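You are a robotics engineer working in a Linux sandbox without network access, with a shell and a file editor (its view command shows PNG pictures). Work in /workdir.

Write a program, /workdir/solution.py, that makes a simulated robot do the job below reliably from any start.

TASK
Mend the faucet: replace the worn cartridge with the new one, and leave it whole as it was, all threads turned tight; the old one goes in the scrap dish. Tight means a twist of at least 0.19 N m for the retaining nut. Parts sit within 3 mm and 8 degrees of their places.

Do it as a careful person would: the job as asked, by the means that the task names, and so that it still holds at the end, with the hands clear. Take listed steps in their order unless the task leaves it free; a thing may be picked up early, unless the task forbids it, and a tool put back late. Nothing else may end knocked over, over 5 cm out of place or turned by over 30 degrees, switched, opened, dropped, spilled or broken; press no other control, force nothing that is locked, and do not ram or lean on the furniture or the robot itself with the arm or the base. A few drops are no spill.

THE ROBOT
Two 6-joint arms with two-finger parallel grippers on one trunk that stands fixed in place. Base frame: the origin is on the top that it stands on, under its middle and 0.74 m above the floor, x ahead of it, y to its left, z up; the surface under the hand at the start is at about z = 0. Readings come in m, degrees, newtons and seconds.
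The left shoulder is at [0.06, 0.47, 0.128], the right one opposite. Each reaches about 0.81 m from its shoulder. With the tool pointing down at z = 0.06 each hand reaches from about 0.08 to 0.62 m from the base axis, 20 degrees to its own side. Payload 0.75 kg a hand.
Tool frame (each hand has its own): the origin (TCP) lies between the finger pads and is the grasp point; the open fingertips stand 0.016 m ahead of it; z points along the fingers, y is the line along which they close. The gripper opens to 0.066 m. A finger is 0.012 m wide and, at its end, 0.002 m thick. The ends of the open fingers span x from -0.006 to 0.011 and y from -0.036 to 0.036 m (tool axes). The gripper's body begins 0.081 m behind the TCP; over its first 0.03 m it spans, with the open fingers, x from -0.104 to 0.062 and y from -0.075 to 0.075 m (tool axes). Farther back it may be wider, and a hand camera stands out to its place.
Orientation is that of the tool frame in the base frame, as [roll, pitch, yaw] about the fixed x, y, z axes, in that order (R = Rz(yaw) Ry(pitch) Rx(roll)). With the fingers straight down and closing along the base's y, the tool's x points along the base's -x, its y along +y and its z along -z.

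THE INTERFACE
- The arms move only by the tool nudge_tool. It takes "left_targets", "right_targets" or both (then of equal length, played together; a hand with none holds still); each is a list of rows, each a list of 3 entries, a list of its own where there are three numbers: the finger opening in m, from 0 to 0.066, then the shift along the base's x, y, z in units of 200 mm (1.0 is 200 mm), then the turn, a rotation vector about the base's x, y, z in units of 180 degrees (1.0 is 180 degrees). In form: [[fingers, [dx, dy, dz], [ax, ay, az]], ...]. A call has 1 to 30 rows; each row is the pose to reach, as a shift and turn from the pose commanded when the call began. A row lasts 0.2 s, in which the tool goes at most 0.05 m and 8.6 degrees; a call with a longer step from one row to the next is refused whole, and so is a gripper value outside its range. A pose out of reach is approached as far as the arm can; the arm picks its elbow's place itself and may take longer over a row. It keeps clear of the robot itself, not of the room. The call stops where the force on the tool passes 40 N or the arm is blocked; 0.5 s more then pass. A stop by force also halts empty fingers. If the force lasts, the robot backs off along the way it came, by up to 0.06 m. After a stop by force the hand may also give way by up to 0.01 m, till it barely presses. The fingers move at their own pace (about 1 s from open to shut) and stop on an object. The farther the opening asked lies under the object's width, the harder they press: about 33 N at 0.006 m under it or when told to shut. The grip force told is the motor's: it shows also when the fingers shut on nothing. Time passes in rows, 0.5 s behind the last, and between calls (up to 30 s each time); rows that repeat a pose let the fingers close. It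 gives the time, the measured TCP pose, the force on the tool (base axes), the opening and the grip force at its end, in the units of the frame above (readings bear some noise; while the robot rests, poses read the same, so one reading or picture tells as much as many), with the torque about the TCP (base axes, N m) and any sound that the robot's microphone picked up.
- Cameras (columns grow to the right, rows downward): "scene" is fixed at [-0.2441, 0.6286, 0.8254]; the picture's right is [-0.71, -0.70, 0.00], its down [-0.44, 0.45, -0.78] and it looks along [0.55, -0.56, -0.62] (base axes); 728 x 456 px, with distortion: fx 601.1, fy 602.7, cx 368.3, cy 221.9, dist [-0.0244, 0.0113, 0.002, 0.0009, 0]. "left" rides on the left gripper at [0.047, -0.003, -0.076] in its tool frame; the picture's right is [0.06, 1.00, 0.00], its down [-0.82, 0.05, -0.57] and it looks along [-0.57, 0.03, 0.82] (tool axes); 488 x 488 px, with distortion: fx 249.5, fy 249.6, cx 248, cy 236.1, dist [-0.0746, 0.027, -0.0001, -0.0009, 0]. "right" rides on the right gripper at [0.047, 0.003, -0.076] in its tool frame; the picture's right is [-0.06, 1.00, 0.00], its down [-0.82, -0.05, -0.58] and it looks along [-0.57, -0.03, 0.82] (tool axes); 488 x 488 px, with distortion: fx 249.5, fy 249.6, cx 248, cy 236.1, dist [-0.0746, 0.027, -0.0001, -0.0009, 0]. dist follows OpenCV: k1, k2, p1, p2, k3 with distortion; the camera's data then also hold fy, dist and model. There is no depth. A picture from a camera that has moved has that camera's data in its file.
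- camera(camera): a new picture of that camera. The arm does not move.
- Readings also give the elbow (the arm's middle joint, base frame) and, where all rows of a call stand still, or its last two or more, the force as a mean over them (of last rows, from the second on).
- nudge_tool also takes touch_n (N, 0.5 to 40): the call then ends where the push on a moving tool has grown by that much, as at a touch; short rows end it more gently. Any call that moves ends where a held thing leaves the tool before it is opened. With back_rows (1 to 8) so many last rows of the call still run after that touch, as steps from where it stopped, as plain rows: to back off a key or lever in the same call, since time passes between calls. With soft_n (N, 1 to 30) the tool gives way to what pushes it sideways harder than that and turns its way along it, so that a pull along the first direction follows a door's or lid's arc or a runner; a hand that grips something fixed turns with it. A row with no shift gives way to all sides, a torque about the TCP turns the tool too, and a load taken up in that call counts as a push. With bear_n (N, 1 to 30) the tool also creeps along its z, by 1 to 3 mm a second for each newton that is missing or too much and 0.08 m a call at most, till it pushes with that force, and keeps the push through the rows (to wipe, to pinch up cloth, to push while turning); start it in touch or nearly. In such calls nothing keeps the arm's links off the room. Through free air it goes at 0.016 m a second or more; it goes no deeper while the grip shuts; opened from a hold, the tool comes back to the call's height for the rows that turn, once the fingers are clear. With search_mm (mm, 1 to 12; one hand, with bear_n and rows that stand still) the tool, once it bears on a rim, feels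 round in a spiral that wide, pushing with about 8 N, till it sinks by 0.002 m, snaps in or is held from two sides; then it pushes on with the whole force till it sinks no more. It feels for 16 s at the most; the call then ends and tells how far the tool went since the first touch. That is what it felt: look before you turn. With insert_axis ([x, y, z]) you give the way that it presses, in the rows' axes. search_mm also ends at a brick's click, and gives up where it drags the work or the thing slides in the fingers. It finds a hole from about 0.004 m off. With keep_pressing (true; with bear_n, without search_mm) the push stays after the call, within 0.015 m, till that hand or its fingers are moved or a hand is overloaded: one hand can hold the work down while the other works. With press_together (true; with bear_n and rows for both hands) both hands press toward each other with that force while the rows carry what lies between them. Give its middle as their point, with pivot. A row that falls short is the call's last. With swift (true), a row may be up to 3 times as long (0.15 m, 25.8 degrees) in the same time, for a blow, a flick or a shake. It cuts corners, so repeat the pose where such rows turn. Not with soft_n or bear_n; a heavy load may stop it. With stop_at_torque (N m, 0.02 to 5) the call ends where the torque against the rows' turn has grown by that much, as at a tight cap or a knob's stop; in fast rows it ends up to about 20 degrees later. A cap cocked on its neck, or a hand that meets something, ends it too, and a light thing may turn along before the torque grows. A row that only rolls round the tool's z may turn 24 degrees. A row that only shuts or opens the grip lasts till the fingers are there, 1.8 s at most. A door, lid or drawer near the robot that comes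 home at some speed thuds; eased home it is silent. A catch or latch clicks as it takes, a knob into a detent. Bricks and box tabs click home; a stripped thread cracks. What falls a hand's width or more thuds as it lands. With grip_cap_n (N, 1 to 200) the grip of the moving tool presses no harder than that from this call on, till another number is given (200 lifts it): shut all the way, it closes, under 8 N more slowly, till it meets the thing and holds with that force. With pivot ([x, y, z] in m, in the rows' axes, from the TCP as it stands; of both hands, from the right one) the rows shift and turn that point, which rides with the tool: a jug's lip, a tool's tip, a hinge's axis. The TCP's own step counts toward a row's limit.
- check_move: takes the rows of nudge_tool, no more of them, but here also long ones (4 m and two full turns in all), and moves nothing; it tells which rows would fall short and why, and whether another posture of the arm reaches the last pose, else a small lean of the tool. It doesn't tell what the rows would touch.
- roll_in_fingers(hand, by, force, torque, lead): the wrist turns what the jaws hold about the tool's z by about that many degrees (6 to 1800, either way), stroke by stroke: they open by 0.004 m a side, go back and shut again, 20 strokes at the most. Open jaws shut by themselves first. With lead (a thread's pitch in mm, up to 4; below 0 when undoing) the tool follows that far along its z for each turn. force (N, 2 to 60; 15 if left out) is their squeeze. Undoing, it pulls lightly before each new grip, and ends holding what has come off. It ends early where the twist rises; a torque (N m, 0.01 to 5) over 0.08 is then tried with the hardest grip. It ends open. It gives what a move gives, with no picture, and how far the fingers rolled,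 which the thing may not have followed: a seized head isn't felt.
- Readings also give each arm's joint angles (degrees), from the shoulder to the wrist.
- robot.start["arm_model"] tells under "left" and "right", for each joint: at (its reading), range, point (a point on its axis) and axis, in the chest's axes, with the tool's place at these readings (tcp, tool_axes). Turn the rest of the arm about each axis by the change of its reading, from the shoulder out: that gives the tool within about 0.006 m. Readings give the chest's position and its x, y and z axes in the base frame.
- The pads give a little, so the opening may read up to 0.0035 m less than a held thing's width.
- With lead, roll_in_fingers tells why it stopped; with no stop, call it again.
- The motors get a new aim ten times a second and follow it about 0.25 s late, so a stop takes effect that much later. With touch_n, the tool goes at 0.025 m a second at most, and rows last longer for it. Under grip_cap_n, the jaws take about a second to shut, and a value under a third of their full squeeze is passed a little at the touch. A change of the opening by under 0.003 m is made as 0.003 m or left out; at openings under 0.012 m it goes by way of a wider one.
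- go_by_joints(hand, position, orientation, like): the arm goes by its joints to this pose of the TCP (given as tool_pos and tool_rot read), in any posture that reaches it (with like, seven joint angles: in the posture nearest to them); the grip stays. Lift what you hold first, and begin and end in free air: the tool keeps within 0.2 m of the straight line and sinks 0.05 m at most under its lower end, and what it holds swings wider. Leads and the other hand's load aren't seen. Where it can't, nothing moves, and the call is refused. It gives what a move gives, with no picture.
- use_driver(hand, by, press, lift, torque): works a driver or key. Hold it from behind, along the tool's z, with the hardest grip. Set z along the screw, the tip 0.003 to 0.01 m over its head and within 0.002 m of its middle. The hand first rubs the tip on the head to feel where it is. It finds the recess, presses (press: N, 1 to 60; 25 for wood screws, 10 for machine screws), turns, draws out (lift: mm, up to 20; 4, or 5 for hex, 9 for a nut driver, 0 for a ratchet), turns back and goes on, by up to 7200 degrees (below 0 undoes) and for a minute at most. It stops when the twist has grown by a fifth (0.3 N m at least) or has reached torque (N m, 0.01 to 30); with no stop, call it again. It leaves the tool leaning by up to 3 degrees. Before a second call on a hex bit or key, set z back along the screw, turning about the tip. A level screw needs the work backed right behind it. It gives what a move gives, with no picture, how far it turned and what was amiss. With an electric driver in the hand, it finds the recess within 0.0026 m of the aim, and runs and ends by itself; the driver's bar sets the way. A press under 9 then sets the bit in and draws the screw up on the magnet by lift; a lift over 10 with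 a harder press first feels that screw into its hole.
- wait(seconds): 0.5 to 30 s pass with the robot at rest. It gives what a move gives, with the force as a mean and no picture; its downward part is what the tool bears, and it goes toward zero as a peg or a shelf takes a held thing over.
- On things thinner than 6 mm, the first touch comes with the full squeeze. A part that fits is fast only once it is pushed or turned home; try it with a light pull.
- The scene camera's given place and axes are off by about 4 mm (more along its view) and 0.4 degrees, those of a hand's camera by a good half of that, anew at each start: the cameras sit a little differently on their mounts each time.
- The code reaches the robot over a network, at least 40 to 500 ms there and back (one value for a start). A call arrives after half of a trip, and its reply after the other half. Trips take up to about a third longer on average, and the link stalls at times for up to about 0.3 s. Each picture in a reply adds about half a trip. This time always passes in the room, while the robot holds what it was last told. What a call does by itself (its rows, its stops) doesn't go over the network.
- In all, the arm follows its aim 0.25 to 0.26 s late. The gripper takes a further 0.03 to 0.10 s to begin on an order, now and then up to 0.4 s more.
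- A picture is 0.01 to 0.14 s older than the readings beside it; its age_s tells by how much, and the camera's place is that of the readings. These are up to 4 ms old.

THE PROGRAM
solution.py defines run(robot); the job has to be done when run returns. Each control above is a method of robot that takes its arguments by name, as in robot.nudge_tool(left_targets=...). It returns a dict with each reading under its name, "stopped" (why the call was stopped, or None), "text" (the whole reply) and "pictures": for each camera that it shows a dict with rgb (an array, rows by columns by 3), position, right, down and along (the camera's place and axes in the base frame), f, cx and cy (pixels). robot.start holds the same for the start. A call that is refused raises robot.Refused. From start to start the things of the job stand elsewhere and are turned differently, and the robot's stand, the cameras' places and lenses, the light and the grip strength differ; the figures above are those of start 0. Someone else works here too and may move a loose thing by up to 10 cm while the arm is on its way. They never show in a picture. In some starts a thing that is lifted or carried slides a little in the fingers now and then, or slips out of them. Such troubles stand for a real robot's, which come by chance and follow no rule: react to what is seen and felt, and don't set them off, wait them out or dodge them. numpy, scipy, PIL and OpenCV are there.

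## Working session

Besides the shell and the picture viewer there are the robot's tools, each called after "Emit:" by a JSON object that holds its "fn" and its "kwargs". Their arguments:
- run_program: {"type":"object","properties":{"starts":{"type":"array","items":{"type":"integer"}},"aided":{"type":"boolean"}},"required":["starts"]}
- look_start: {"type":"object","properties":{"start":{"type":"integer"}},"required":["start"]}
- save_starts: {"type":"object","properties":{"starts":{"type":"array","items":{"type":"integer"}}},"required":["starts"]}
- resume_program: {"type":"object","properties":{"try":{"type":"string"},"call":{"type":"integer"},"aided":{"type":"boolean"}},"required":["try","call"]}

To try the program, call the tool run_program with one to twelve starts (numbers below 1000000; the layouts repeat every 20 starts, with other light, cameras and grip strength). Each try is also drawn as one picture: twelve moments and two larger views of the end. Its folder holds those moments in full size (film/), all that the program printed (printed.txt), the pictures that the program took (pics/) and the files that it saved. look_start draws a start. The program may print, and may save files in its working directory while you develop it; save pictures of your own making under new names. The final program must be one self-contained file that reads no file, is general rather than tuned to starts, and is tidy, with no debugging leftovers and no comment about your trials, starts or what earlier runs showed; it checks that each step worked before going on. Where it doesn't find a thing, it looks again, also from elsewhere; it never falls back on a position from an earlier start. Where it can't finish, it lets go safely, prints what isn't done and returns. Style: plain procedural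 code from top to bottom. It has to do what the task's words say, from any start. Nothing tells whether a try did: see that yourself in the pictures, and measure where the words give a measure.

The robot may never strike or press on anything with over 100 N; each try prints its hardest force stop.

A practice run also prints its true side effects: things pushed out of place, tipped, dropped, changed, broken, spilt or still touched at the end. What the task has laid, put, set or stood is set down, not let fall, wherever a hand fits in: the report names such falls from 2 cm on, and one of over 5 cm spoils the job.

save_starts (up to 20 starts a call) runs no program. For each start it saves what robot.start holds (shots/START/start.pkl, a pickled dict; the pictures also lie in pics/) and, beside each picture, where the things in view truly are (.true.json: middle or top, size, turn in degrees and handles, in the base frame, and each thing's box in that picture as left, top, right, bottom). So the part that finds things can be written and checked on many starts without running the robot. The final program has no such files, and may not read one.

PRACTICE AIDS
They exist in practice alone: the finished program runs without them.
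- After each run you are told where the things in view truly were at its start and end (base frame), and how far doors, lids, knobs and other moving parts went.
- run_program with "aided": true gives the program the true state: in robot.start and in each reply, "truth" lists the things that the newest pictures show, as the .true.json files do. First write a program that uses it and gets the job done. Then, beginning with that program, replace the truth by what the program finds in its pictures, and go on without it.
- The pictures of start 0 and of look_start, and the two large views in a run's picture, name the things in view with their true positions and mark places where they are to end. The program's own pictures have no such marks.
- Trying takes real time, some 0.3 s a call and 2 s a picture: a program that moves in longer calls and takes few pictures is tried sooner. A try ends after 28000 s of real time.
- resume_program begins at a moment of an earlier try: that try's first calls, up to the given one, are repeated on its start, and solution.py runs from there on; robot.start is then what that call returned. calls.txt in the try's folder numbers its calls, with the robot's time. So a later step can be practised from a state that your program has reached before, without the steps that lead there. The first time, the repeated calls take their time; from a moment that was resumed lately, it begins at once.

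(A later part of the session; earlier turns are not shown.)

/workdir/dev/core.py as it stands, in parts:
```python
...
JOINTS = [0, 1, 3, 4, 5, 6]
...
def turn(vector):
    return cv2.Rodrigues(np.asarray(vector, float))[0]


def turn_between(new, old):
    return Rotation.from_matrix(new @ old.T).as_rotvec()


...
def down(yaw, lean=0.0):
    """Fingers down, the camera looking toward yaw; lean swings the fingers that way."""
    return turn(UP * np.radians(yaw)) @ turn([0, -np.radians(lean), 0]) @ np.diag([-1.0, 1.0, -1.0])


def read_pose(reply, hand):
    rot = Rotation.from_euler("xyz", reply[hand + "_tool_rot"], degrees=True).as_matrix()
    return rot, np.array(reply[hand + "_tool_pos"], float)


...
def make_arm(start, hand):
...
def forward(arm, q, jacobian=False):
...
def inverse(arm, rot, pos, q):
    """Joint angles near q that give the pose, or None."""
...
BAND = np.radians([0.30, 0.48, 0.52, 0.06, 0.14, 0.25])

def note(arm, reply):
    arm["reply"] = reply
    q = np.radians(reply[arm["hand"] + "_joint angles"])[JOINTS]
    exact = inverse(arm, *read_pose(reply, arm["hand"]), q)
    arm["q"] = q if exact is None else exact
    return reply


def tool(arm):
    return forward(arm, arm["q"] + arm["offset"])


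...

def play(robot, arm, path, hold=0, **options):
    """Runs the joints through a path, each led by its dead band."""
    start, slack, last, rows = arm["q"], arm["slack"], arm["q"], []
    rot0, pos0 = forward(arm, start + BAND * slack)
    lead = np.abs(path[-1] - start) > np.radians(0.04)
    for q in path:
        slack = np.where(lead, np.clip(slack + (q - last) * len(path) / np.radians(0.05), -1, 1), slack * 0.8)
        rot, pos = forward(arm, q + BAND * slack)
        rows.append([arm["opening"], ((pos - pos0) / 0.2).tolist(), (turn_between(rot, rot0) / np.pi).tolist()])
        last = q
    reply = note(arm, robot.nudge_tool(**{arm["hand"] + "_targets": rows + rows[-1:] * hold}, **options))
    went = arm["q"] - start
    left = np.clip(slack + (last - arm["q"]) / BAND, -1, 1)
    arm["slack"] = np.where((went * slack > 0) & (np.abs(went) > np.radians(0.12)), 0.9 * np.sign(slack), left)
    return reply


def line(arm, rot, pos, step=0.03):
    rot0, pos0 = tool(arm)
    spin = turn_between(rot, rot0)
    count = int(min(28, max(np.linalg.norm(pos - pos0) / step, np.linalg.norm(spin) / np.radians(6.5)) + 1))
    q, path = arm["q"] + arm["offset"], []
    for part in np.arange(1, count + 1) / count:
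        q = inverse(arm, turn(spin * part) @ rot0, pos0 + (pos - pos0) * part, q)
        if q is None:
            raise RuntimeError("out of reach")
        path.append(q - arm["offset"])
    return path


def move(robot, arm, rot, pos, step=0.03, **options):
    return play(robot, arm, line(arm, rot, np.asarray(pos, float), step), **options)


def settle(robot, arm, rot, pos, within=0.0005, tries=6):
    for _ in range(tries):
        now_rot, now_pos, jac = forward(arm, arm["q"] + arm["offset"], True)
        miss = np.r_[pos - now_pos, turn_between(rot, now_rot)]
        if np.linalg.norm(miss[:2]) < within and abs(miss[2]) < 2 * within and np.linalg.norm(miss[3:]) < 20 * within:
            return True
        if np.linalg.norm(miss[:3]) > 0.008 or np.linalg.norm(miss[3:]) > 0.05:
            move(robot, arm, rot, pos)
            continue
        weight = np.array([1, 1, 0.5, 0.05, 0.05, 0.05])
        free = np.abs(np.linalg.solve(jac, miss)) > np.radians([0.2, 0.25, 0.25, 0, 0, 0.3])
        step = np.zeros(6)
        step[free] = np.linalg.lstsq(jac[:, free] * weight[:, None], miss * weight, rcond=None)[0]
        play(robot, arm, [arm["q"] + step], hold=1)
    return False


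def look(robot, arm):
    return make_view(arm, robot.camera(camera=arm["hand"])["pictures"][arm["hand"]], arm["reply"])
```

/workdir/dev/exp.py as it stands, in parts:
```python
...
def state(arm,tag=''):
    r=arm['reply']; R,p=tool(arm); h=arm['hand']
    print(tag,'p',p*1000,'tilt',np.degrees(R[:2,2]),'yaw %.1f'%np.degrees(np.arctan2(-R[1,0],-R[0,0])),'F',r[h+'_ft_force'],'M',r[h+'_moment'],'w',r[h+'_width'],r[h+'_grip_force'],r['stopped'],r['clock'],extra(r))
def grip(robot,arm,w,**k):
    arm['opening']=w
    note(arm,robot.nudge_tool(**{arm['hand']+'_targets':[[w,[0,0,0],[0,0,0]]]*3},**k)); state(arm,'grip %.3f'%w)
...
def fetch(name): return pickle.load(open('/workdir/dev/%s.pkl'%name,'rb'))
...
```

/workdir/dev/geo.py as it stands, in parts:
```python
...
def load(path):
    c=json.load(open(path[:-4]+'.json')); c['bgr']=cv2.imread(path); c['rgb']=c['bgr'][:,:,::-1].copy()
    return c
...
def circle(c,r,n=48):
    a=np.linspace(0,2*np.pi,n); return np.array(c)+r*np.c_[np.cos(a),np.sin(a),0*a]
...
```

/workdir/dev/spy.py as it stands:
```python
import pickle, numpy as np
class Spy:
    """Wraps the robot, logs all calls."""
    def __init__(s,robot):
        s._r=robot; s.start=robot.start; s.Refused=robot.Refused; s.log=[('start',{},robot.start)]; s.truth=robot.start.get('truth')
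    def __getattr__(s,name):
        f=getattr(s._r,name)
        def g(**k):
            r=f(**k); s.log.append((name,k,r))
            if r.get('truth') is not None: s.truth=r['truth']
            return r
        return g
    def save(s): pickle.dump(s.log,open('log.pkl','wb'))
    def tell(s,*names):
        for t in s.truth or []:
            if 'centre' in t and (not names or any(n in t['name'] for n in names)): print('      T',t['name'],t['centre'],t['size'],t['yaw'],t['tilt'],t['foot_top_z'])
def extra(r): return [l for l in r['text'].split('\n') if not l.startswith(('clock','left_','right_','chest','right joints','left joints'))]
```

```bash
cd /workdir; R=$(ls -d runs/* | tail -1); head -6 $R/printed.txt
```

```text
start [ 248.7 -224.1  239. ] [52.4 -9.1 98.2  0.2 91.4 -6.9] [-4.4, -5.4, -4.6] [-0.09, 0.11, -0.13]
tiny [ 248.8 -222.4  239.5] [52.4 -8.9 97.9  0.4 91.3 -7.6] [-3.6, -5.3, -4.2] [0.04, -0.1, -0.12]
tiny [ 249.1 -221.7  239.8] [52.4 -8.9 97.7  0.4 91.3 -7.6] [-1.2, -2.5, -1.3] [-0.01, 0.06, -0.11]
tiny [ 249.1 -221.4  239.9] [52.5 -8.8 97.7  0.4 91.3 -7.6] [-1.4, -2.1, -0.7] [0.02, 0.09, -0.1]
tiny [ 249.6 -221.3  240.4] [52.5 -8.8 97.6  0.3 91.3 -7.8] [-1.2, -2.2, -2.0] [0.03, 0.07, -0.07]
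long [ 248.9 -224.2  238.2] [52.4 -9.2 98.4  0.1 91.1 -7.8] [-4.3, -5.5, -5.7] [0.04, -0.06, -0.11]
```

```bash
cd /workdir; cat > dev/track3.py <<'EOF'
import sys,pickle; sys.path.insert(0,'/workdir/dev')
from core import *
np.set_printoptions(precision=2,suppress=True,linewidth=200)
run=sys.argv[1]
h='right'; log=pickle.load(open(f'/workdir/runs/{run}/log.pkl','rb')); st=log[0][2]; arm=make_arm(st,h)
Rc,pc=read_pose(st,h); qp=np.radians(st[h+'_joint angles'])[JOINTS]; D=[]
for name,k,r in log[1:]:
    if name!='nudge_tool': continue
    row=k[h+'_targets'][-1]; pc=pc+np.array(row[1])*0.2; Rc=turn(np.array(row[2])*np.pi)@Rc
    q=inverse(arm,*read_pose(r,h),np.radians(r[h+'_joint angles'])[JOINTS]); qc=inverse(arm,Rc,pc,q)
    D.append((np.degrees(q-qp),np.degrees(qc-q),np.degrees(qc-qp))); qp=q
D=np.array(D)
im=np.full((800,1800,3),255,np.uint8)
for j in range(6):
    ox=j*300
    for g in np.arange(-1.5,1.6,0.5):
        cv2.line(im,(ox,int(200-g*100)),(ox+295,int(200-g*100)),(200,200,200)); cv2.line(im,(ox,int(600-g*100)),(ox+295,int(600-g*100)),(200,200,200))
    cv2.line(im,(ox+150,0),(ox+150,400),(200,200,200))
    for i,d in enumerate(D):
        col=(255-int(255*i/len(D)),0,int(255*i/len(D)))
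        cv2.circle(im,(int(ox+150+np.clip(d[2,j],-2,2)*70),int(200-d[1,j]*100)),2,col,-1)
        cv2.circle(im,(int(ox+i*290/len(D)),int(600-d[1,j]*100)),2,(0,150,0) if d[0,j]>0.15 else (0,0,255) if d[0,j]<-0.15 else (150,150,150),-1)
cv2.imwrite('/workdir/v/a.png',im)
EOF
python3 dev/track3.py 005_start3
```

```text
(no output)
```

View /workdir/v/a.png

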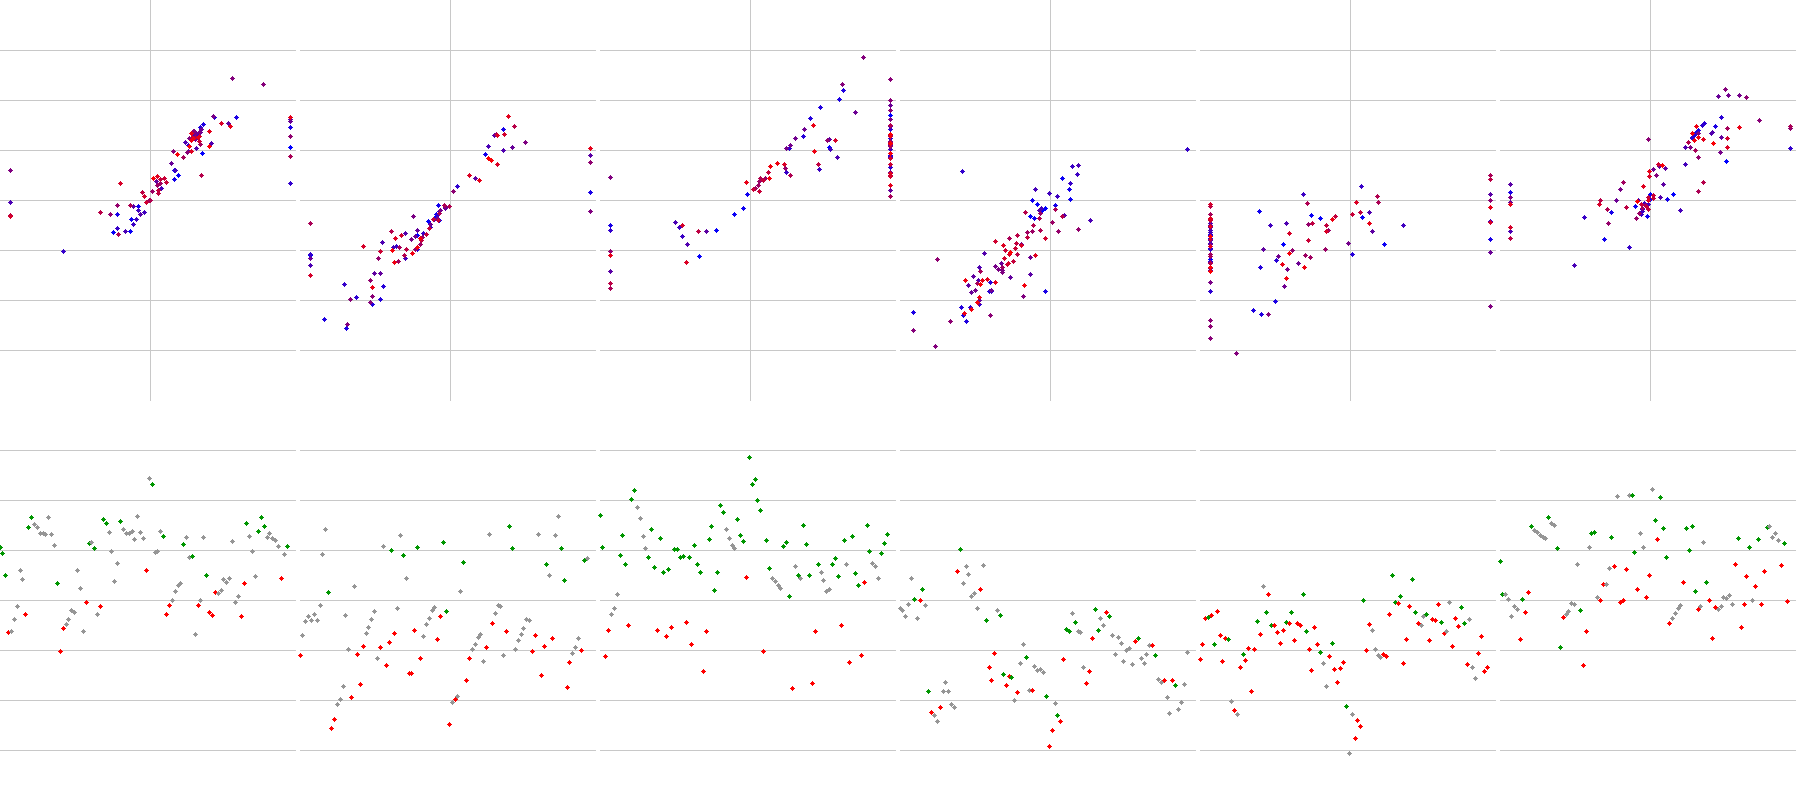

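```bash
cd /workdir; cat > dev/track4.py <<'EOF'
import sys,pickle; sys.path.insert(0,'/workdir/dev')
from core import *
np.set_printoptions(precision=2,suppress=True,linewidth=200)
for run,N in [('003_start0',36),('003_start5',56),('005_start3',200)]:
    h='right'; log=pickle.load(open(f'/workdir/runs/{run}/log.pkl','rb')); st=log[0][2]; arm=make_arm(st,h)
    R0,p0=read_pose(st,h); qp=np.radians(st[h+'_joint angles'])[JOINTS]; D=[]; Rs=np.eye(3); ps=np.zeros(3)
    for name,k,r in log[1:]:
        if name!='nudge_tool': continue
        row=k[h+'_targets'][-1]; ps=ps+np.array(row[1])*0.2; Rs=turn(np.array(row[2])*np.pi)@Rs
        q=inverse(arm,*read_pose(r,h),np.radians(r[h+'_joint angles'])[JOINTS]); R,p,Jc=forward(arm,q,True)
        qc=inverse(arm,Rs@R0,p0+ps,q)
        if qc is None or len(D)>=N: break
        Ji=np.linalg.inv(Jc); A=np.c_[Ji[:,:3]*0.001*57.3,Ji[:,3:]@Rs]
        D.append((np.degrees(q-qp),np.degrees(qc-q),A,np.hypot(p[0]-0.06,p[1]+0.47))); qp=q
    rows=[];y=[];js=[]
    for d,e,A,r in D:
        for j in range(6):
            if abs(d[j])>0.25:
                x=np.zeros(21); x[:6]=-A[j]; x[6+j]=1; x[12+j]=np.sign(d[j]); 
                if j==1: x[18]=r-0.33
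                if j==2: x[19]=r-0.33
                rows.append(x); y.append(e[j]); js.append(j)
    X=np.array(rows);y=np.array(y);js=np.array(js)
    pri=np.diag([0.02]*3+[0.1]*3+[3,0.1,0.1,3,0.1,3]+[0.01]*9)
    w=np.linalg.lstsq(np.vstack([X,pri]),np.r_[y,np.zeros(21)],rcond=None)[0]; e=y-X@w
    print(run,st[h+'_tool_pos'],st[h+'_tool_rot'],'\n init',w[:6],'bias',w[6:12],'band',w[12:18],'grav',w[18:20],'sd',np.array([e[js==j].std() for j in range(6)]))
EOF
python3 dev/track4.py; python3 -c "
import pickle
for s in range(20):
    d=pickle.load(open(f'/workdir/shots/{s}/start.pkl','rb')); print(s,d['left_tool_rot'],d['right_tool_rot'],d['right_joint angles'])"
```

```text
003_start0 [0.3552, -0.4416, 0.2841] [-179.9, -1.1, -179.9] 
 init [-0.66  0.01  3.75  0.08 -1.03  0.01] bias [ 0.04 -0.64 -0.22 -0.03 -0.34  0.  ] band [0.3  0.62 0.59 0.17 0.14 0.48] grav [-4.5   1.49] sd [0.08 0.2  0.17 0.16 0.18 0.12]
003_start5 [0.3012, -0.3783, 0.2852] [-179.5, -0.8, -179.9] 
 init [-0.19  0.21  3.89  0.41 -0.79  0.01] bias [ 0.02 -0.59 -0.54  0.04 -0.03 -0.  ] band [0.32 0.53 0.55 0.2  0.21 0.46] grav [-3.1 -0.1] sd [0.14 0.17 0.18 0.18 0.19 0.19]
005_start3 [0.296, -0.1932, 0.2837] [-179.2, -0.7, -179.8] 
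 init [-0.33 -0.96  8.42  0.77 -0.8  -0.04] bias [ 0.   -0.78 -0.78 -0.07  0.26  0.  ] band [0.33 0.51 0.52 0.11 0.12 0.29] grav [-2.78  0.03] sd [0.11 0.13 0.17 0.12 0.17 0.18]
0 [179.8, -1.0, 179.9] [-179.9, -1.1, -179.9] [5.5, -10.4, 0.0, 90.8, 0.0, 100.7, 5.4]
1 [179.9, -1.0, -180.0] [-179.5, -0.9, -179.9] [25.7, -13.3, 0.0, 80.9, 0.0, 113.5, 25.6]
2 [179.9, -1.0, 180.0] [-179.7, -0.8, -179.9] [20.8, -21.0, 0.0, 92.4, 0.0, 109.5, 20.7]
3 [178.9, -0.7, 179.6] [-179.2, -0.7, -179.8] [49.5, 2.7, 0.0, 76.1, 0.1, 102.4, 49.3]
4 [179.5, -0.3, 179.6] [-179.1, -0.7, -179.7] [50.1, 7.0, 0.0, 70.6, 0.0, 103.6, 49.7]
5 [-180.0, -1.0, 179.9] [-179.5, -0.8, -179.9] [20.9, -17.6, 0.0, 97.5, -0.1, 101.1, 20.7]
6 [-180.0, -1.0, -179.9] [-179.8, -0.9, -179.9] [11.5, -15.3, 0.0, 85.5, 0.0, 110.8, 11.4]
7 [179.9, -1.1, -179.9] [-179.1, -0.7, -179.7] [49.3, -0.8, 0.0, 80.3, 0.0, 101.7, 48.9]
8 [179.9, -1.2, -179.9] [-179.4, -0.8, -179.8] [37.7, -3.8, 0.0, 83.7, 0.0, 101.2, 37.4]
9 [179.9, -1.1, -180.0] [180.0, -0.9, -179.6] [-0.5, -18.9, 0.0, 98.6, 0.0, 101.3, -0.9]
10 [179.9, -1.2, 179.9] [-179.6, -0.8, -179.8] [26.3, -25.2, 0.0, 103.7, 0.0, 102.5, 26.2]
11 [179.9, -1.0, 179.5] [-179.6, -0.9, -179.9] [21.9, -14.4, 0.0, 83.4, 0.0, 112.1, 21.7]
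12 [179.9, -1.0, -180.0] [-179.7, -0.9, -179.8] [23.0, -13.9, 0.0, 88.9, 0.1, 106.0, 22.8]
13 [179.9, -1.1, 180.0] [-179.2, -0.8, -179.7] [49.1, -1.3, 0.0, 80.8, 0.1, 101.5, 48.8]
14 [-180.0, -1.1, -179.9] [179.9, -1.0, -180.0] [-2.7, -10.4, 0.0, 90.7, 0.1, 100.7, -2.7]
15 [-179.9, -0.9, 179.7] [179.8, -0.9, -180.0] [-3.9, -12.0, 0.0, 80.3, 0.2, 112.7, -3.8]
16 [179.9, -1.0, -179.7] [-179.8, -0.9, -179.7] [17.7, -15.9, 0.0, 77.6, 0.1, 119.2, 17.5]
17 [178.9, -0.6, 179.7] [-179.1, -0.8, -179.8] [49.4, 3.7, 0.0, 68.4, 0.1, 109.1, 49.2]
18 [179.9, -1.1, -180.0] [-179.7, -1.0, 180.0] [14.0, -11.1, 0.0, 91.4, 0.0, 100.8, 14.0]
19 [179.8, -1.0, 180.0] [-179.7, -0.9, -179.9] [9.4, -15.9, 0.0, 95.9, -0.2, 100.9, 9.2]
```

```bash
cd /workdir; python3 - <<'EOF'
s=open('dev/core.py').read()
a=s.index('BAND = '); b=s.index('def note(')
s=s[:a]+'BAND = np.radians([0.30, 0.48, 0.45, 0.09, 0.12, 0.28])\n\n\n'+s[b:]
a=s.index('def play('); b=s.index('def line(')
s=s[:a]+'''def play(robot, arm, path, hold=0, **options):
    """Runs the joints through a path, each led by its dead band."""
    start, last, rows = arm["q"], arm["q"], []
    rot0, pos0 = forward(arm, start + arm["slack"])
    pace = np.gradient([start] + path, axis=0)[1:] * len(path)
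    for q, speed in zip(path, pace):
        lead = BAND * np.clip(speed / np.radians(0.1), -1, 1)
        rot, pos = forward(arm, q + lead)
        rows.append([arm["opening"], ((pos - pos0) / 0.2).tolist(), (turn_between(rot, rot0) / np.pi).tolist()])
    reply = note(arm, robot.nudge_tool(**{arm["hand"] + "_targets": rows + rows[-1:] * hold}, **options))
    went = arm["q"] - start
    left = np.clip(path[-1] + lead - arm["q"], -BAND - 0.003, BAND + 0.003)
    slid = (went * lead > 0) & (np.abs(went) > np.radians(0.15))
    arm["slack"] = np.where(slid, (left + lead) / 2, left) * (0 if reply["stopped"] else 1)
    return reply


'''+s[b:]
s=s.replace('within=0.0005, tries=6','within=0.0007, tries=5')
s=s.replace('np.radians([0.2, 0.25, 0.25, 0, 0, 0.3])','np.radians([0.2, 0.3, 0.35, 0, 0, 0.4])')
open('dev/core.py','w').write(s)
EOF
cat >> dev/exp.py <<'EOF'
def spin(robot,arm,by,rise=0,step=8,**k):
    n=int(np.ceil(abs(by)/step)); R,p=forward(arm,arm['q']); z=R[:,2]*-1
    rows=[[arm['opening'],[0,0,rise*(i+1)/n/0.2],(z*by*(i+1)/n/180).tolist()] for i in range(n)]
    return note(arm,robot.nudge_tool(**{arm['hand']+'_targets':rows},**k))
EOF
cat > solution.py <<'EOF'
import sys; sys.path.insert(0,'/workdir/dev')
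from exp import *
def run(robot):
    robot=Spy(robot); arm,c,yaw,V=fetch('s0'); note(arm,robot.wait(seconds=0.5)); arm['opening']=0.066
    z=0.146
    move(robot,arm,down(10),c+[0,0,0.19])
    move(robot,arm,down(10),c+[0,0,z],step=0.005)
    for k in range(8):
        print(settle(robot,arm,down(10),c+[0,0,z])); state(arm,'at nut')
        grip(robot,arm,0.0)
        for j in range(3):
            spin(robot,arm,60,0.0004); state(arm,'spin')
        look(robot,arm); robot.tell('nut')
        R,p=tool(arm); move(robot,arm,R,p+[0,0,0.005],step=0.002); state(arm,'lift'); 
        if tool(arm)[1][2]-p[2]>0.003: break
        move(robot,arm,R,p)
        grip(robot,arm,0.066); look(robot,arm); robot.tell('nut')
        z+=0.001
        move(robot,arm,down(100),c+[0,0,z]); move(robot,arm,down(10),c+[0,0,z])
    look(robot,arm); robot.tell()
    robot.save()
EOF
sed -n 90,108p runs/008_start0/calls.txt
```

```text
90 135.2 s camera
91 136.9 s nudge_tool
92 138.3 s nudge_tool
93 139.7 s nudge_tool
94 141.2 s nudge_tool
95 142.6 s nudge_tool
96 144.0 s nudge_tool
97 144.5 s camera
98 147.6 s nudge_tool
99 149.0 s nudge_tool
100 150.3 s nudge_tool
101 151.7 s nudge_tool
102 153.1 s nudge_tool
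103 154.5 s nudge_tool
104 156.0 s nudge_tool
105 156.4 s camera
106 158.6 s nudge_tool
107 159.1 s camera
108 220.1 s roll_in_fingers
```

Emit:
{"fn": "resume_program", "kwargs": {"try": "008_start0", "call": 97, "aided": true}}

```text
start 0: the program crashed; ended at 147 s after 2 calls; force stops 0; side effects: none; picture: runs/010_start0/film.png
truly, at the start (base frame, m): faucet body middle [0.183, -0.034, 0.065], turned -61.0 degrees; new cartridge middle [0.241, 0.24, 0.042], turned -70.0 degrees; chrome shroud middle [0.207, -0.078, 0.143], turned -61.0 degrees; faucet handle middle [0.193, -0.053, 0.189], turned -61.0 degrees; scrap dish top [0.297, -0.31, 0.004], turned -111.0 degrees; scrap dish middle [0.297, -0.31, 0.014], turned -111.0 degrees
truly, at the end (base frame, m): faucet body middle [0.183, -0.034, 0.065], turned -61.0 degrees; new cartridge middle [0.241, 0.24, 0.042], turned -70.0 degrees; pressure ring middle [0.207, -0.077, 0.149], turned -61.0 degrees; chrome shroud middle [0.302, -0.183, 0.017], turned -129.0 degrees; retaining nut middle [0.207, -0.078, 0.14], turned -61.0 degrees; faucet handle middle [0.207, -0.202, 0.019], turned -120.0 degrees; worn cartridge middle [0.207, -0.077, 0.147], turned -61.0 degrees; scrap dish middle [0.297, -0.31, 0.014], turned -111.0 degrees; faucet leaflet middle [0.505, -0.005, 0.133], turned -93.0 degrees
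Traceback (most recent call last):
  File "solution.py", line 6, in run
    move(robot,arm,down(10),c+[0,0,0.19])
    ~~~~^^^^^^^^^^^^^^^^^^^^^^^^^^^^^^^^^
  File "/workdir/dev/core.py", line 222, in move
    return play(robot, arm, line(arm, rot, np.asarray(pos, float), step), **options)
  File "/workdir/dev/core.py", line 200, in play
    reply = note(arm, robot.nudge_tool(**{arm["hand"] + "_targets": rows + rows[-1:] * hold}, **options))
                      ~~~~~~~~~~~~~~~~^^^^^^^^^^^^^^^^^^^^^^^^^^^^^^^^^^^^^^^^^^^^^^^^^^^^^^^^^^^^^^^^^^
  File "/workdir/dev/spy.py", line 9, in g
    r=f(**k); s.log.append((name,k,r))
Refused: row 1 steps farther than a row can; nothing moved
```

```bash
cd /workdir; R=$(ls -d runs/* | tail -1); cut -c1-170 $R/printed.txt | head -50; tail -2 $R/calls.txt
```

```text
Traceback (most recent call last):
  File "solution.py", line 6, in run
    move(robot,arm,down(10),c+[0,0,0.19])
    ~~~~^^^^^^^^^^^^^^^^^^^^^^^^^^^^^^^^^
  File "/workdir/dev/core.py", line 222, in move
    return play(robot, arm, line(arm, rot, np.asarray(pos, float), step), **options)
  File "/workdir/dev/core.py", line 200, in play
    reply = note(arm, robot.nudge_tool(**{arm["hand"] + "_targets": rows + rows[-1:] * hold}, **options))
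                      ~~~~~~~~~~~~~~~~^^^^^^^^^^^^^^^^^^^^^^^^^^^^^^^^^^^^^^^^^^^^^^^^^^^^^^^^^^^^^^^^^^
  File "/workdir/dev/spy.py", line 9, in g
    r=f(**k); s.log.append((name,k,r))
Refused: row 1 steps farther than a row can; nothing moved
97 144.3 s camera
98 146.0 s wait
```

```bash
cd /workdir; ls; ls runs dev; cat dev/core.py
```

```text
dev
pics
runs
shots
solution.py
start0
v
dev:
__pycache__
core.py
crop.py
exp.py
fitarm.py
geo.py
hist.py
lab.py
mont.py
s0.pkl
sfm.py
spy.py
t1.py
tcal.py
track.py
track2.py
track3.py
track4.py

runs:
002_start0
003_start0
003_start5
004_start0
005_start3
006_start0
007_start0
008_start0
009_start0
010_start0
import cv2
import numpy as np
from scipy.optimize import least_squares
from scipy.spatial.transform import Rotation

JOINTS = [0, 1, 3, 4, 5, 6]
UP = np.array([0.0, 0.0, 1.0])


def turn(vector):
    return cv2.Rodrigues(np.asarray(vector, float))[0]


def turn_between(new, old):
    return Rotation.from_matrix(new @ old.T).as_rotvec()


def square_up(matrix):
    u, _, v = np.linalg.svd(matrix)
    return u @ v


def down(yaw, lean=0.0):
    """Fingers down, the camera looking toward yaw; lean swings the fingers that way."""
    return turn(UP * np.radians(yaw)) @ turn([0, -np.radians(lean), 0]) @ np.diag([-1.0, 1.0, -1.0])


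def read_pose(reply, hand):
    rot = Rotation.from_euler("xyz", reply[hand + "_tool_rot"], degrees=True).as_matrix()
    return rot, np.array(reply[hand + "_tool_pos"], float)


def camera_pose(picture):
    return square_up(np.array([picture["right"], picture["down"], picture["along"]]).T), np.array(picture["position"], float)


def make_arm(start, hand):
    model, chest = start["arm_model"][hand], np.array(start["chest position"])
    axes = np.array(model["axis"])[JOINTS]
    rot, pos = read_pose(start, hand)
    arm = dict(hand=hand, axes=axes / np.linalg.norm(axes, axis=1, keepdims=True),
               points=np.array(model["point"])[JOINTS] + chest, at=np.radians(model["at"])[JOINTS],
               limits=np.radians(model["range"])[JOINTS], tcp=np.array(model["tcp"]) + chest,
               tool=square_up(np.array(model["tool_axes"]).T), offset=np.zeros(6), mount=np.zeros(6),
               slack=np.zeros(6), opening=0.066)
    cam_rot, cam_pos = camera_pose(start["pictures"][hand])
    arm["camera"] = rot.T @ cam_rot, rot.T @ (cam_pos - pos)
    return arm


def forward(arm, q, jacobian=False):
    rot, pos, axes, points = np.eye(3), np.zeros(3), [], []
    for axis, point, angle in zip(arm["axes"], arm["points"], q - arm["at"]):
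        axes.append(rot @ axis)
        points.append(rot @ point + pos)
        rot = rot @ turn(axis * angle)
        pos = points[-1] - rot @ point
    tcp = rot @ arm["tcp"] + pos
    if jacobian:
        return rot @ arm["tool"], tcp, np.vstack([np.cross(axes, tcp - np.array(points)).T, np.array(axes).T])
    return rot @ arm["tool"], tcp


def inverse(arm, rot, pos, q):
    """Joint angles near q that give the pose, or None."""
    for _ in range(60):
        now_rot, now_pos, jac = forward(arm, q, True)
        miss = np.r_[pos - now_pos, turn_between(rot, now_rot)]
        if np.abs(miss).max() < 1e-6:
            return q
        step = np.linalg.solve(jac.T @ jac + 1e-6 * np.eye(6), jac.T @ miss)
        q = q + step / max(1.0, np.abs(step).max() / 0.4)
    return None


def make_view(arm, picture, reply):
    rot, pos = camera_pose(picture)
    rot = rot @ arm["camera"][0].T
    q = np.radians(reply[arm["hand"] + "_joint angles"])[JOINTS]
    exact = inverse(arm, rot, pos - rot @ arm["camera"][1], q)
    view = dict(picture, q=q if exact is None else exact)
    view["rot"], view["pos"] = true_camera(arm, view["q"])
    return view


def true_camera(arm, q):
    rot, pos = forward(arm, q + arm["offset"])
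    return rot @ arm["camera"][0] @ turn(arm["mount"][:3]), pos + rot @ (arm["camera"][1] + arm["mount"][3:])


def lens(view):
    return np.array([[view["f"], 0, view["cx"]], [0, view.get("fy", view["f"]), view["cy"]], [0, 0, 1.0]]), \
        np.array(view.get("dist", np.zeros(5)), float)


def project(view, points):
    local = (np.asarray(points, float) - view["pos"]) @ view["rot"]
    matrix, (k1, k2, p1, p2, k3) = lens(view)
    depth = np.maximum(local[..., 2], 1e-3)
    x, y = local[..., 0] / depth, local[..., 1] / depth
    r = np.minimum(x * x + y * y, 3.0)
    gain = 1 + r * (k1 + r * (k2 + r * k3))
    return np.stack([matrix[0, 0] * (x * gain + 2 * p1 * x * y + p2 * (r + 2 * x * x)) + matrix[0, 2],
                     matrix[1, 1] * (y * gain + 2 * p2 * x * y + p1 * (r + 2 * y * y)) + matrix[1, 2]], -1)


def local_rays(view, pixels):
    flat = cv2.undistortPointsIter(np.asarray(pixels, float).reshape(-1, 1, 2), *lens(view), None, None, (3, 20, 1e-8))
    rays = np.c_[flat.reshape(-1, 2), np.ones(len(flat))]
    return rays / np.linalg.norm(rays, axis=1, keepdims=True)


def at_height(view, pixels, z):
    rays = local_rays(view, pixels) @ view["rot"].T
    return view["pos"] + rays * ((z - view["pos"][2]) / rays[:, 2:])


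def match_views(views):
    """Pairs of rays that show the same spot: (first view, second view, first ray, second ray)."""
    bright = np.median([v["rgb"].max(2) for v in views], 0)
    mask = cv2.erode((bright > 0.45 * np.percentile(bright, 75)).astype(np.uint8), np.ones((9, 9)))
    sift = cv2.SIFT_create(2000, contrastThreshold=0.01, enable_precise_upscale=True)
    found = []
    for view in views:
        spots, codes = sift.detectAndCompute(cv2.cvtColor(view["rgb"], cv2.COLOR_RGB2GRAY), mask)
        found.append((local_rays(view, [s.pt for s in spots]), np.sqrt(codes / codes.sum(1, keepdims=True))))
    pairs = []
    for i, (rays_a, codes_a) in enumerate(found):
        for j, (rays_b, codes_b) in enumerate(found[:i]):
            gap = np.sqrt(np.maximum(2 - 2 * codes_a @ codes_b.T, 0))
            best, two = gap.argmin(1), np.partition(gap, 1, axis=1)
            a = np.flatnonzero((two[:, 0] < 0.75 * two[:, 1]) & (gap.argmin(0)[best] == np.arange(len(best))))
            pairs.append(np.c_[np.full(len(a), i), np.full(len(a), j), rays_a[a], rays_b[best[a]]])
    pairs = np.vstack(pairs)
    return pairs[:, 0].astype(int), pairs[:, 1].astype(int), pairs[:, 2:5], pairs[:, 5:]


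def calibrate(arm, views, pairs=None):
    """Fits the joints' offsets, the camera's mount and the table's height to the pictures."""
    first, second, rays_a, rays_b = pairs or match_views(views)

    def misses(x):
        arm["offset"], arm["mount"] = np.r_[0, x[:5]], x[5:11]
        rot, pos = map(np.array, zip(*[true_camera(arm, v["q"]) for v in views]))
        a, b = np.einsum("nij,nj->ni", rot[first], rays_a), np.einsum("nij,nj->ni", rot[second], rays_b)
        base = pos[second] - pos[first]
        plane_a, plane_b = np.cross(base, a), np.cross(base, b)
        across = (plane_a * b).sum(1) / np.sqrt((plane_a ** 2).sum(1) + (plane_b ** 2).sum(1))
        spot = pos[first] + a * (x[11] - pos[first, 2:]) / np.minimum(a[:, 2:], -0.05) - pos[second]
        along = (np.cross(b, spot) * plane_b).sum(1) / np.linalg.norm(spot, axis=1) / np.linalg.norm(plane_b, axis=1)
        return 250 * across, 180 * along, np.maximum(a[:, 2], b[:, 2]) < -0.5

    spread = np.r_[np.radians([0.7, 0.7, 4, 0.7, 4, 0.25, 0.25, 0.25]), 0.002, 0.002, 0.002, 0.01]
    x = np.zeros(12)
    for scale, flat in [(4, 0), (2, 0), (1, 0), (0.5, 0), (0.4, 4), (0.4, 2), (0.4, 1), (0.3, 0.6), (0.3, 0.4), (0.3, 0.4)]:
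        across, along, steep = misses(x)
        weight = 1 / (1 + (across / scale) ** 2 / 4)
        on_table = steep * weight / (1 + (along / flat) ** 2 / 4) / flat if flat else 0 * weight

        def cost(y):
            across, along, _ = misses(y * spread)
            return np.r_[across * weight / scale / 2, along * on_table / 2, y]

        x = least_squares(cost, x / spread, max_nfev=4).x * spread
    across, along, steep = misses(x)
    arm["table"] = x[11]
    for view in views:
        view["rot"], view["pos"] = true_camera(arm, view["q"])
    return int((abs(across) < 0.7).sum()), int((steep & (abs(across) < 0.7) & (abs(along) < 0.8)).sum()), len(across)


BAND = np.radians([0.30, 0.48, 0.45, 0.09, 0.12, 0.28])


def note(arm, reply):
    arm["reply"] = reply
    q = np.radians(reply[arm["hand"] + "_joint angles"])[JOINTS]
    exact = inverse(arm, *read_pose(reply, arm["hand"]), q)
    arm["q"] = q if exact is None else exact
    return reply


def tool(arm):
    return forward(arm, arm["q"] + arm["offset"])


def reading(arm, name):
    return arm["reply"][arm["hand"] + "_" + name]


def play(robot, arm, path, hold=0, **options):
    """Runs the joints through a path, each led by its dead band."""
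    start, last, rows = arm["q"], arm["q"], []
    rot0, pos0 = forward(arm, start + arm["slack"])
    pace = np.gradient([start] + path, axis=0)[1:] * len(path)
    for q, speed in zip(path, pace):
        lead = BAND * np.clip(speed / np.radians(0.1), -1, 1)
        rot, pos = forward(arm, q + lead)
        rows.append([arm["opening"], ((pos - pos0) / 0.2).tolist(), (turn_between(rot, rot0) / np.pi).tolist()])
    reply = note(arm, robot.nudge_tool(**{arm["hand"] + "_targets": rows + rows[-1:] * hold}, **options))
    went = arm["q"] - start
    left = np.clip(path[-1] + lead - arm["q"], -BAND - 0.003, BAND + 0.003)
    slid = (went * lead > 0) & (np.abs(went) > np.radians(0.15))
    arm["slack"] = np.where(slid, (left + lead) / 2, left) * (0 if reply["stopped"] else 1)
    return reply


def line(arm, rot, pos, step=0.03):
    rot0, pos0 = tool(arm)
    spin = turn_between(rot, rot0)
    count = int(min(28, max(np.linalg.norm(pos - pos0) / step, np.linalg.norm(spin) / np.radians(6.5)) + 1))
    q, path = arm["q"] + arm["offset"], []
    for part in np.arange(1, count + 1) / count:
        q = inverse(arm, turn(spin * part) @ rot0, pos0 + (pos - pos0) * part, q)
        if q is None:
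            raise RuntimeError("out of reach")
        path.append(q - arm["offset"])
    return path


def move(robot, arm, rot, pos, step=0.03, **options):
    return play(robot, arm, line(arm, rot, np.asarray(pos, float), step), **options)


def settle(robot, arm, rot, pos, within=0.0007, tries=5):
    for _ in range(tries):
        now_rot, now_pos, jac = forward(arm, arm["q"] + arm["offset"], True)
        miss = np.r_[pos - now_pos, turn_between(rot, now_rot)]
        if np.linalg.norm(miss[:2]) < within and abs(miss[2]) < 2 * within and np.linalg.norm(miss[3:]) < 20 * within:
            return True
        if np.linalg.norm(miss[:3]) > 0.008 or np.linalg.norm(miss[3:]) > 0.05:
            move(robot, arm, rot, pos)
            continue
        weight = np.array([1, 1, 0.5, 0.05, 0.05, 0.05])
        free = np.abs(np.linalg.solve(jac, miss)) > np.radians([0.2, 0.3, 0.35, 0, 0, 0.4])
        step = np.zeros(6)
        step[free] = np.linalg.lstsq(jac[:, free] * weight[:, None], miss * weight, rcond=None)[0]
        play(robot, arm, [arm["q"] + step], hold=1)
    return False


def look(robot, arm):
    return make_view(arm, robot.camera(camera=arm["hand"])["pictures"][arm["hand"]], arm["reply"])
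```

```bash
cd /workdir; cat solution.py; echo ------; cat dev/exp.py; echo ------; cat dev/spy.py; echo -----; cat dev/mont.py dev/crop.py
```

```text
import sys; sys.path.insert(0,'/workdir/dev')
from exp import *
def run(robot):
    robot=Spy(robot); arm,c,yaw,V=fetch('s0'); note(arm,robot.wait(seconds=0.5)); arm['opening']=0.066
    z=0.146
    move(robot,arm,down(10),c+[0,0,0.19])
    move(robot,arm,down(10),c+[0,0,z],step=0.005)
    for k in range(8):
        print(settle(robot,arm,down(10),c+[0,0,z])); state(arm,'at nut')
        grip(robot,arm,0.0)
        for j in range(3):
            spin(robot,arm,60,0.0004); state(arm,'spin')
        look(robot,arm); robot.tell('nut')
        R,p=tool(arm); move(robot,arm,R,p+[0,0,0.005],step=0.002); state(arm,'lift'); 
        if tool(arm)[1][2]-p[2]>0.003: break
        move(robot,arm,R,p)
        grip(robot,arm,0.066); look(robot,arm); robot.tell('nut')
        z+=0.001
        move(robot,arm,down(100),c+[0,0,z]); move(robot,arm,down(10),c+[0,0,z])
    look(robot,arm); robot.tell()
    robot.save()
------
import pickle
from core import *
from spy import *
np.set_printoptions(precision=2,suppress=True,linewidth=200)
def state(arm,tag=''):
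    r=arm['reply']; R,p=tool(arm); h=arm['hand']
    print(tag,'p',p*1000,'tilt',np.degrees(R[:2,2]),'yaw %.1f'%np.degrees(np.arctan2(-R[1,0],-R[0,0])),'F',r[h+'_ft_force'],'M',r[h+'_moment'],'w',r[h+'_width'],r[h+'_grip_force'],r['stopped'],r['clock'],extra(r))
def grip(robot,arm,w,**k):
    arm['opening']=w
    note(arm,robot.nudge_tool(**{arm['hand']+'_targets':[[w,[0,0,0],[0,0,0]]]*3},**k)); state(arm,'grip %.3f'%w)
def keep(name,*a): pickle.dump(a,open('/workdir/dev/%s.pkl'%name,'wb'))
def fetch(name): return pickle.load(open('/workdir/dev/%s.pkl'%name,'rb'))
def dots(view,guess):
    c=project(view,guess); rgb=cv2.GaussianBlur(view['rgb'].astype(np.float32),(0,0),1)+8
    yy,xx=np.mgrid[:488,:488]; near=np.hypot(xx-c[0],yy-c[1])<35; out=[]
    for s in (rgb[...,2]-rgb[...,0], rgb[...,0]+rgb[...,2]*0.9-2.1*rgb[...,1]):
        s=(s-cv2.GaussianBlur(s,(0,0),5))*near
        y,x=np.unravel_index(s.argmax(),s.shape); w=np.maximum(s-0.4*s.max(),0)*(np.hypot(xx-x,yy-y)<7)
        out.append([(w*xx).sum()/w.sum(),(w*yy).sum()/w.sum()])
        near=np.hypot(xx-out[0][0],yy-out[0][1])<20
    return out
def tri(views,pix):
    A=np.zeros((3,3));b=np.zeros(3)
    for v,u in zip(views,pix):
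        d=v['rot']@local_rays(v,[u])[0]; M=np.eye(3)-np.outer(d,d); A+=M; b+=M@v['pos']
    x=np.linalg.solve(A,b); return x,np.array([np.linalg.norm(project(v,x)-u) for v,u in zip(views,pix)])
def spin(robot,arm,by,rise=0,step=8,**k):
    n=int(np.ceil(abs(by)/step)); R,p=forward(arm,arm['q']); z=R[:,2]*-1
    rows=[[arm['opening'],[0,0,rise*(i+1)/n/0.2],(z*by*(i+1)/n/180).tolist()] for i in range(n)]
    return note(arm,robot.nudge_tool(**{arm['hand']+'_targets':rows},**k))
------
import pickle, numpy as np
class Spy:
    """Wraps the robot, logs all calls."""
    def __init__(s,robot):
        s._r=robot; s.start=robot.start; s.Refused=robot.Refused; s.log=[('start',{},robot.start)]; s.truth=robot.start.get('truth')
    def __getattr__(s,name):
        f=getattr(s._r,name)
        def g(**k):
            r=f(**k); s.log.append((name,k,r))
            if r.get('truth') is not None: s.truth=r['truth']
            return r
        return g
    def save(s): pickle.dump(s.log,open('log.pkl','wb'))
    def tell(s,*names):
        for t in s.truth or []:
            if 'centre' in t and (not names or any(n in t['name'] for n in names)): print('      T',t['name'],t['centre'],t['size'],t['yaw'],t['tilt'],t['foot_top_z'])
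def extra(r): return [l for l in r['text'].split('\n') if not l.startswith(('clock','left_','right_','chest','right joints','left joints'))]
-----
import sys, cv2, numpy as np, glob, os
# usage: mont.py out cols scale files...
out, cols, sc = sys.argv[1], int(sys.argv[2]), float(sys.argv[3])
ims=[]
for f in sys.argv[4:]:
    im=cv2.imread(f)
    im=cv2.resize(im,None,fx=sc,fy=sc,interpolation=cv2.INTER_CUBIC if sc>1 else cv2.INTER_AREA)
    cv2.putText(im,f.split('/')[-3][:12]+' '+os.path.basename(f)[:-4] if f.count('/')>1 else f,(5,16),0,0.5,(0,255,0),1)
    ims.append(im)
H=max(i.shape[0] for i in ims); W=max(i.shape[1] for i in ims)
ims=[cv2.copyMakeBorder(i,0,H-i.shape[0],0,W-i.shape[1],0) for i in ims]
while len(ims)%cols: ims.append(np.zeros_like(ims[0]))
cv2.imwrite(out,np.vstack([np.hstack(ims[k:k+cols]) for k in range(0,len(ims),cols)]))
import sys, cv2, numpy as np, os
# usage: crop.py out cols size file:cx:cy:half ...
out, cols, size = sys.argv[1], int(sys.argv[2]), int(sys.argv[3])
ims=[]
for a in sys.argv[4:]:
    p=a.split(':'); f=p[0]; cx,cy,h=map(float,p[1:4]); im=cv2.imread(f)
    s=size/(2*h)
    M=np.array([[s,0,size/2-s*cx],[0,s,size/2-s*cy]])
    o=cv2.warpAffine(im,M,(size,size),flags=cv2.INTER_CUBIC)
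    if len(p)>4: o=(255*(o/255.)**float(p[4])).astype(np.uint8)
    cv2.putText(o,os.path.basename(f)[:-4],(5,16),0,0.5,(0,255,0),1)
    ims.append(o)
while len(ims)%cols: ims.append(np.zeros_like(ims[0]))
cv2.imwrite(out,np.vstack([np.hstack(ims[k:k+cols]) for k in range(0,len(ims),cols)]))
```

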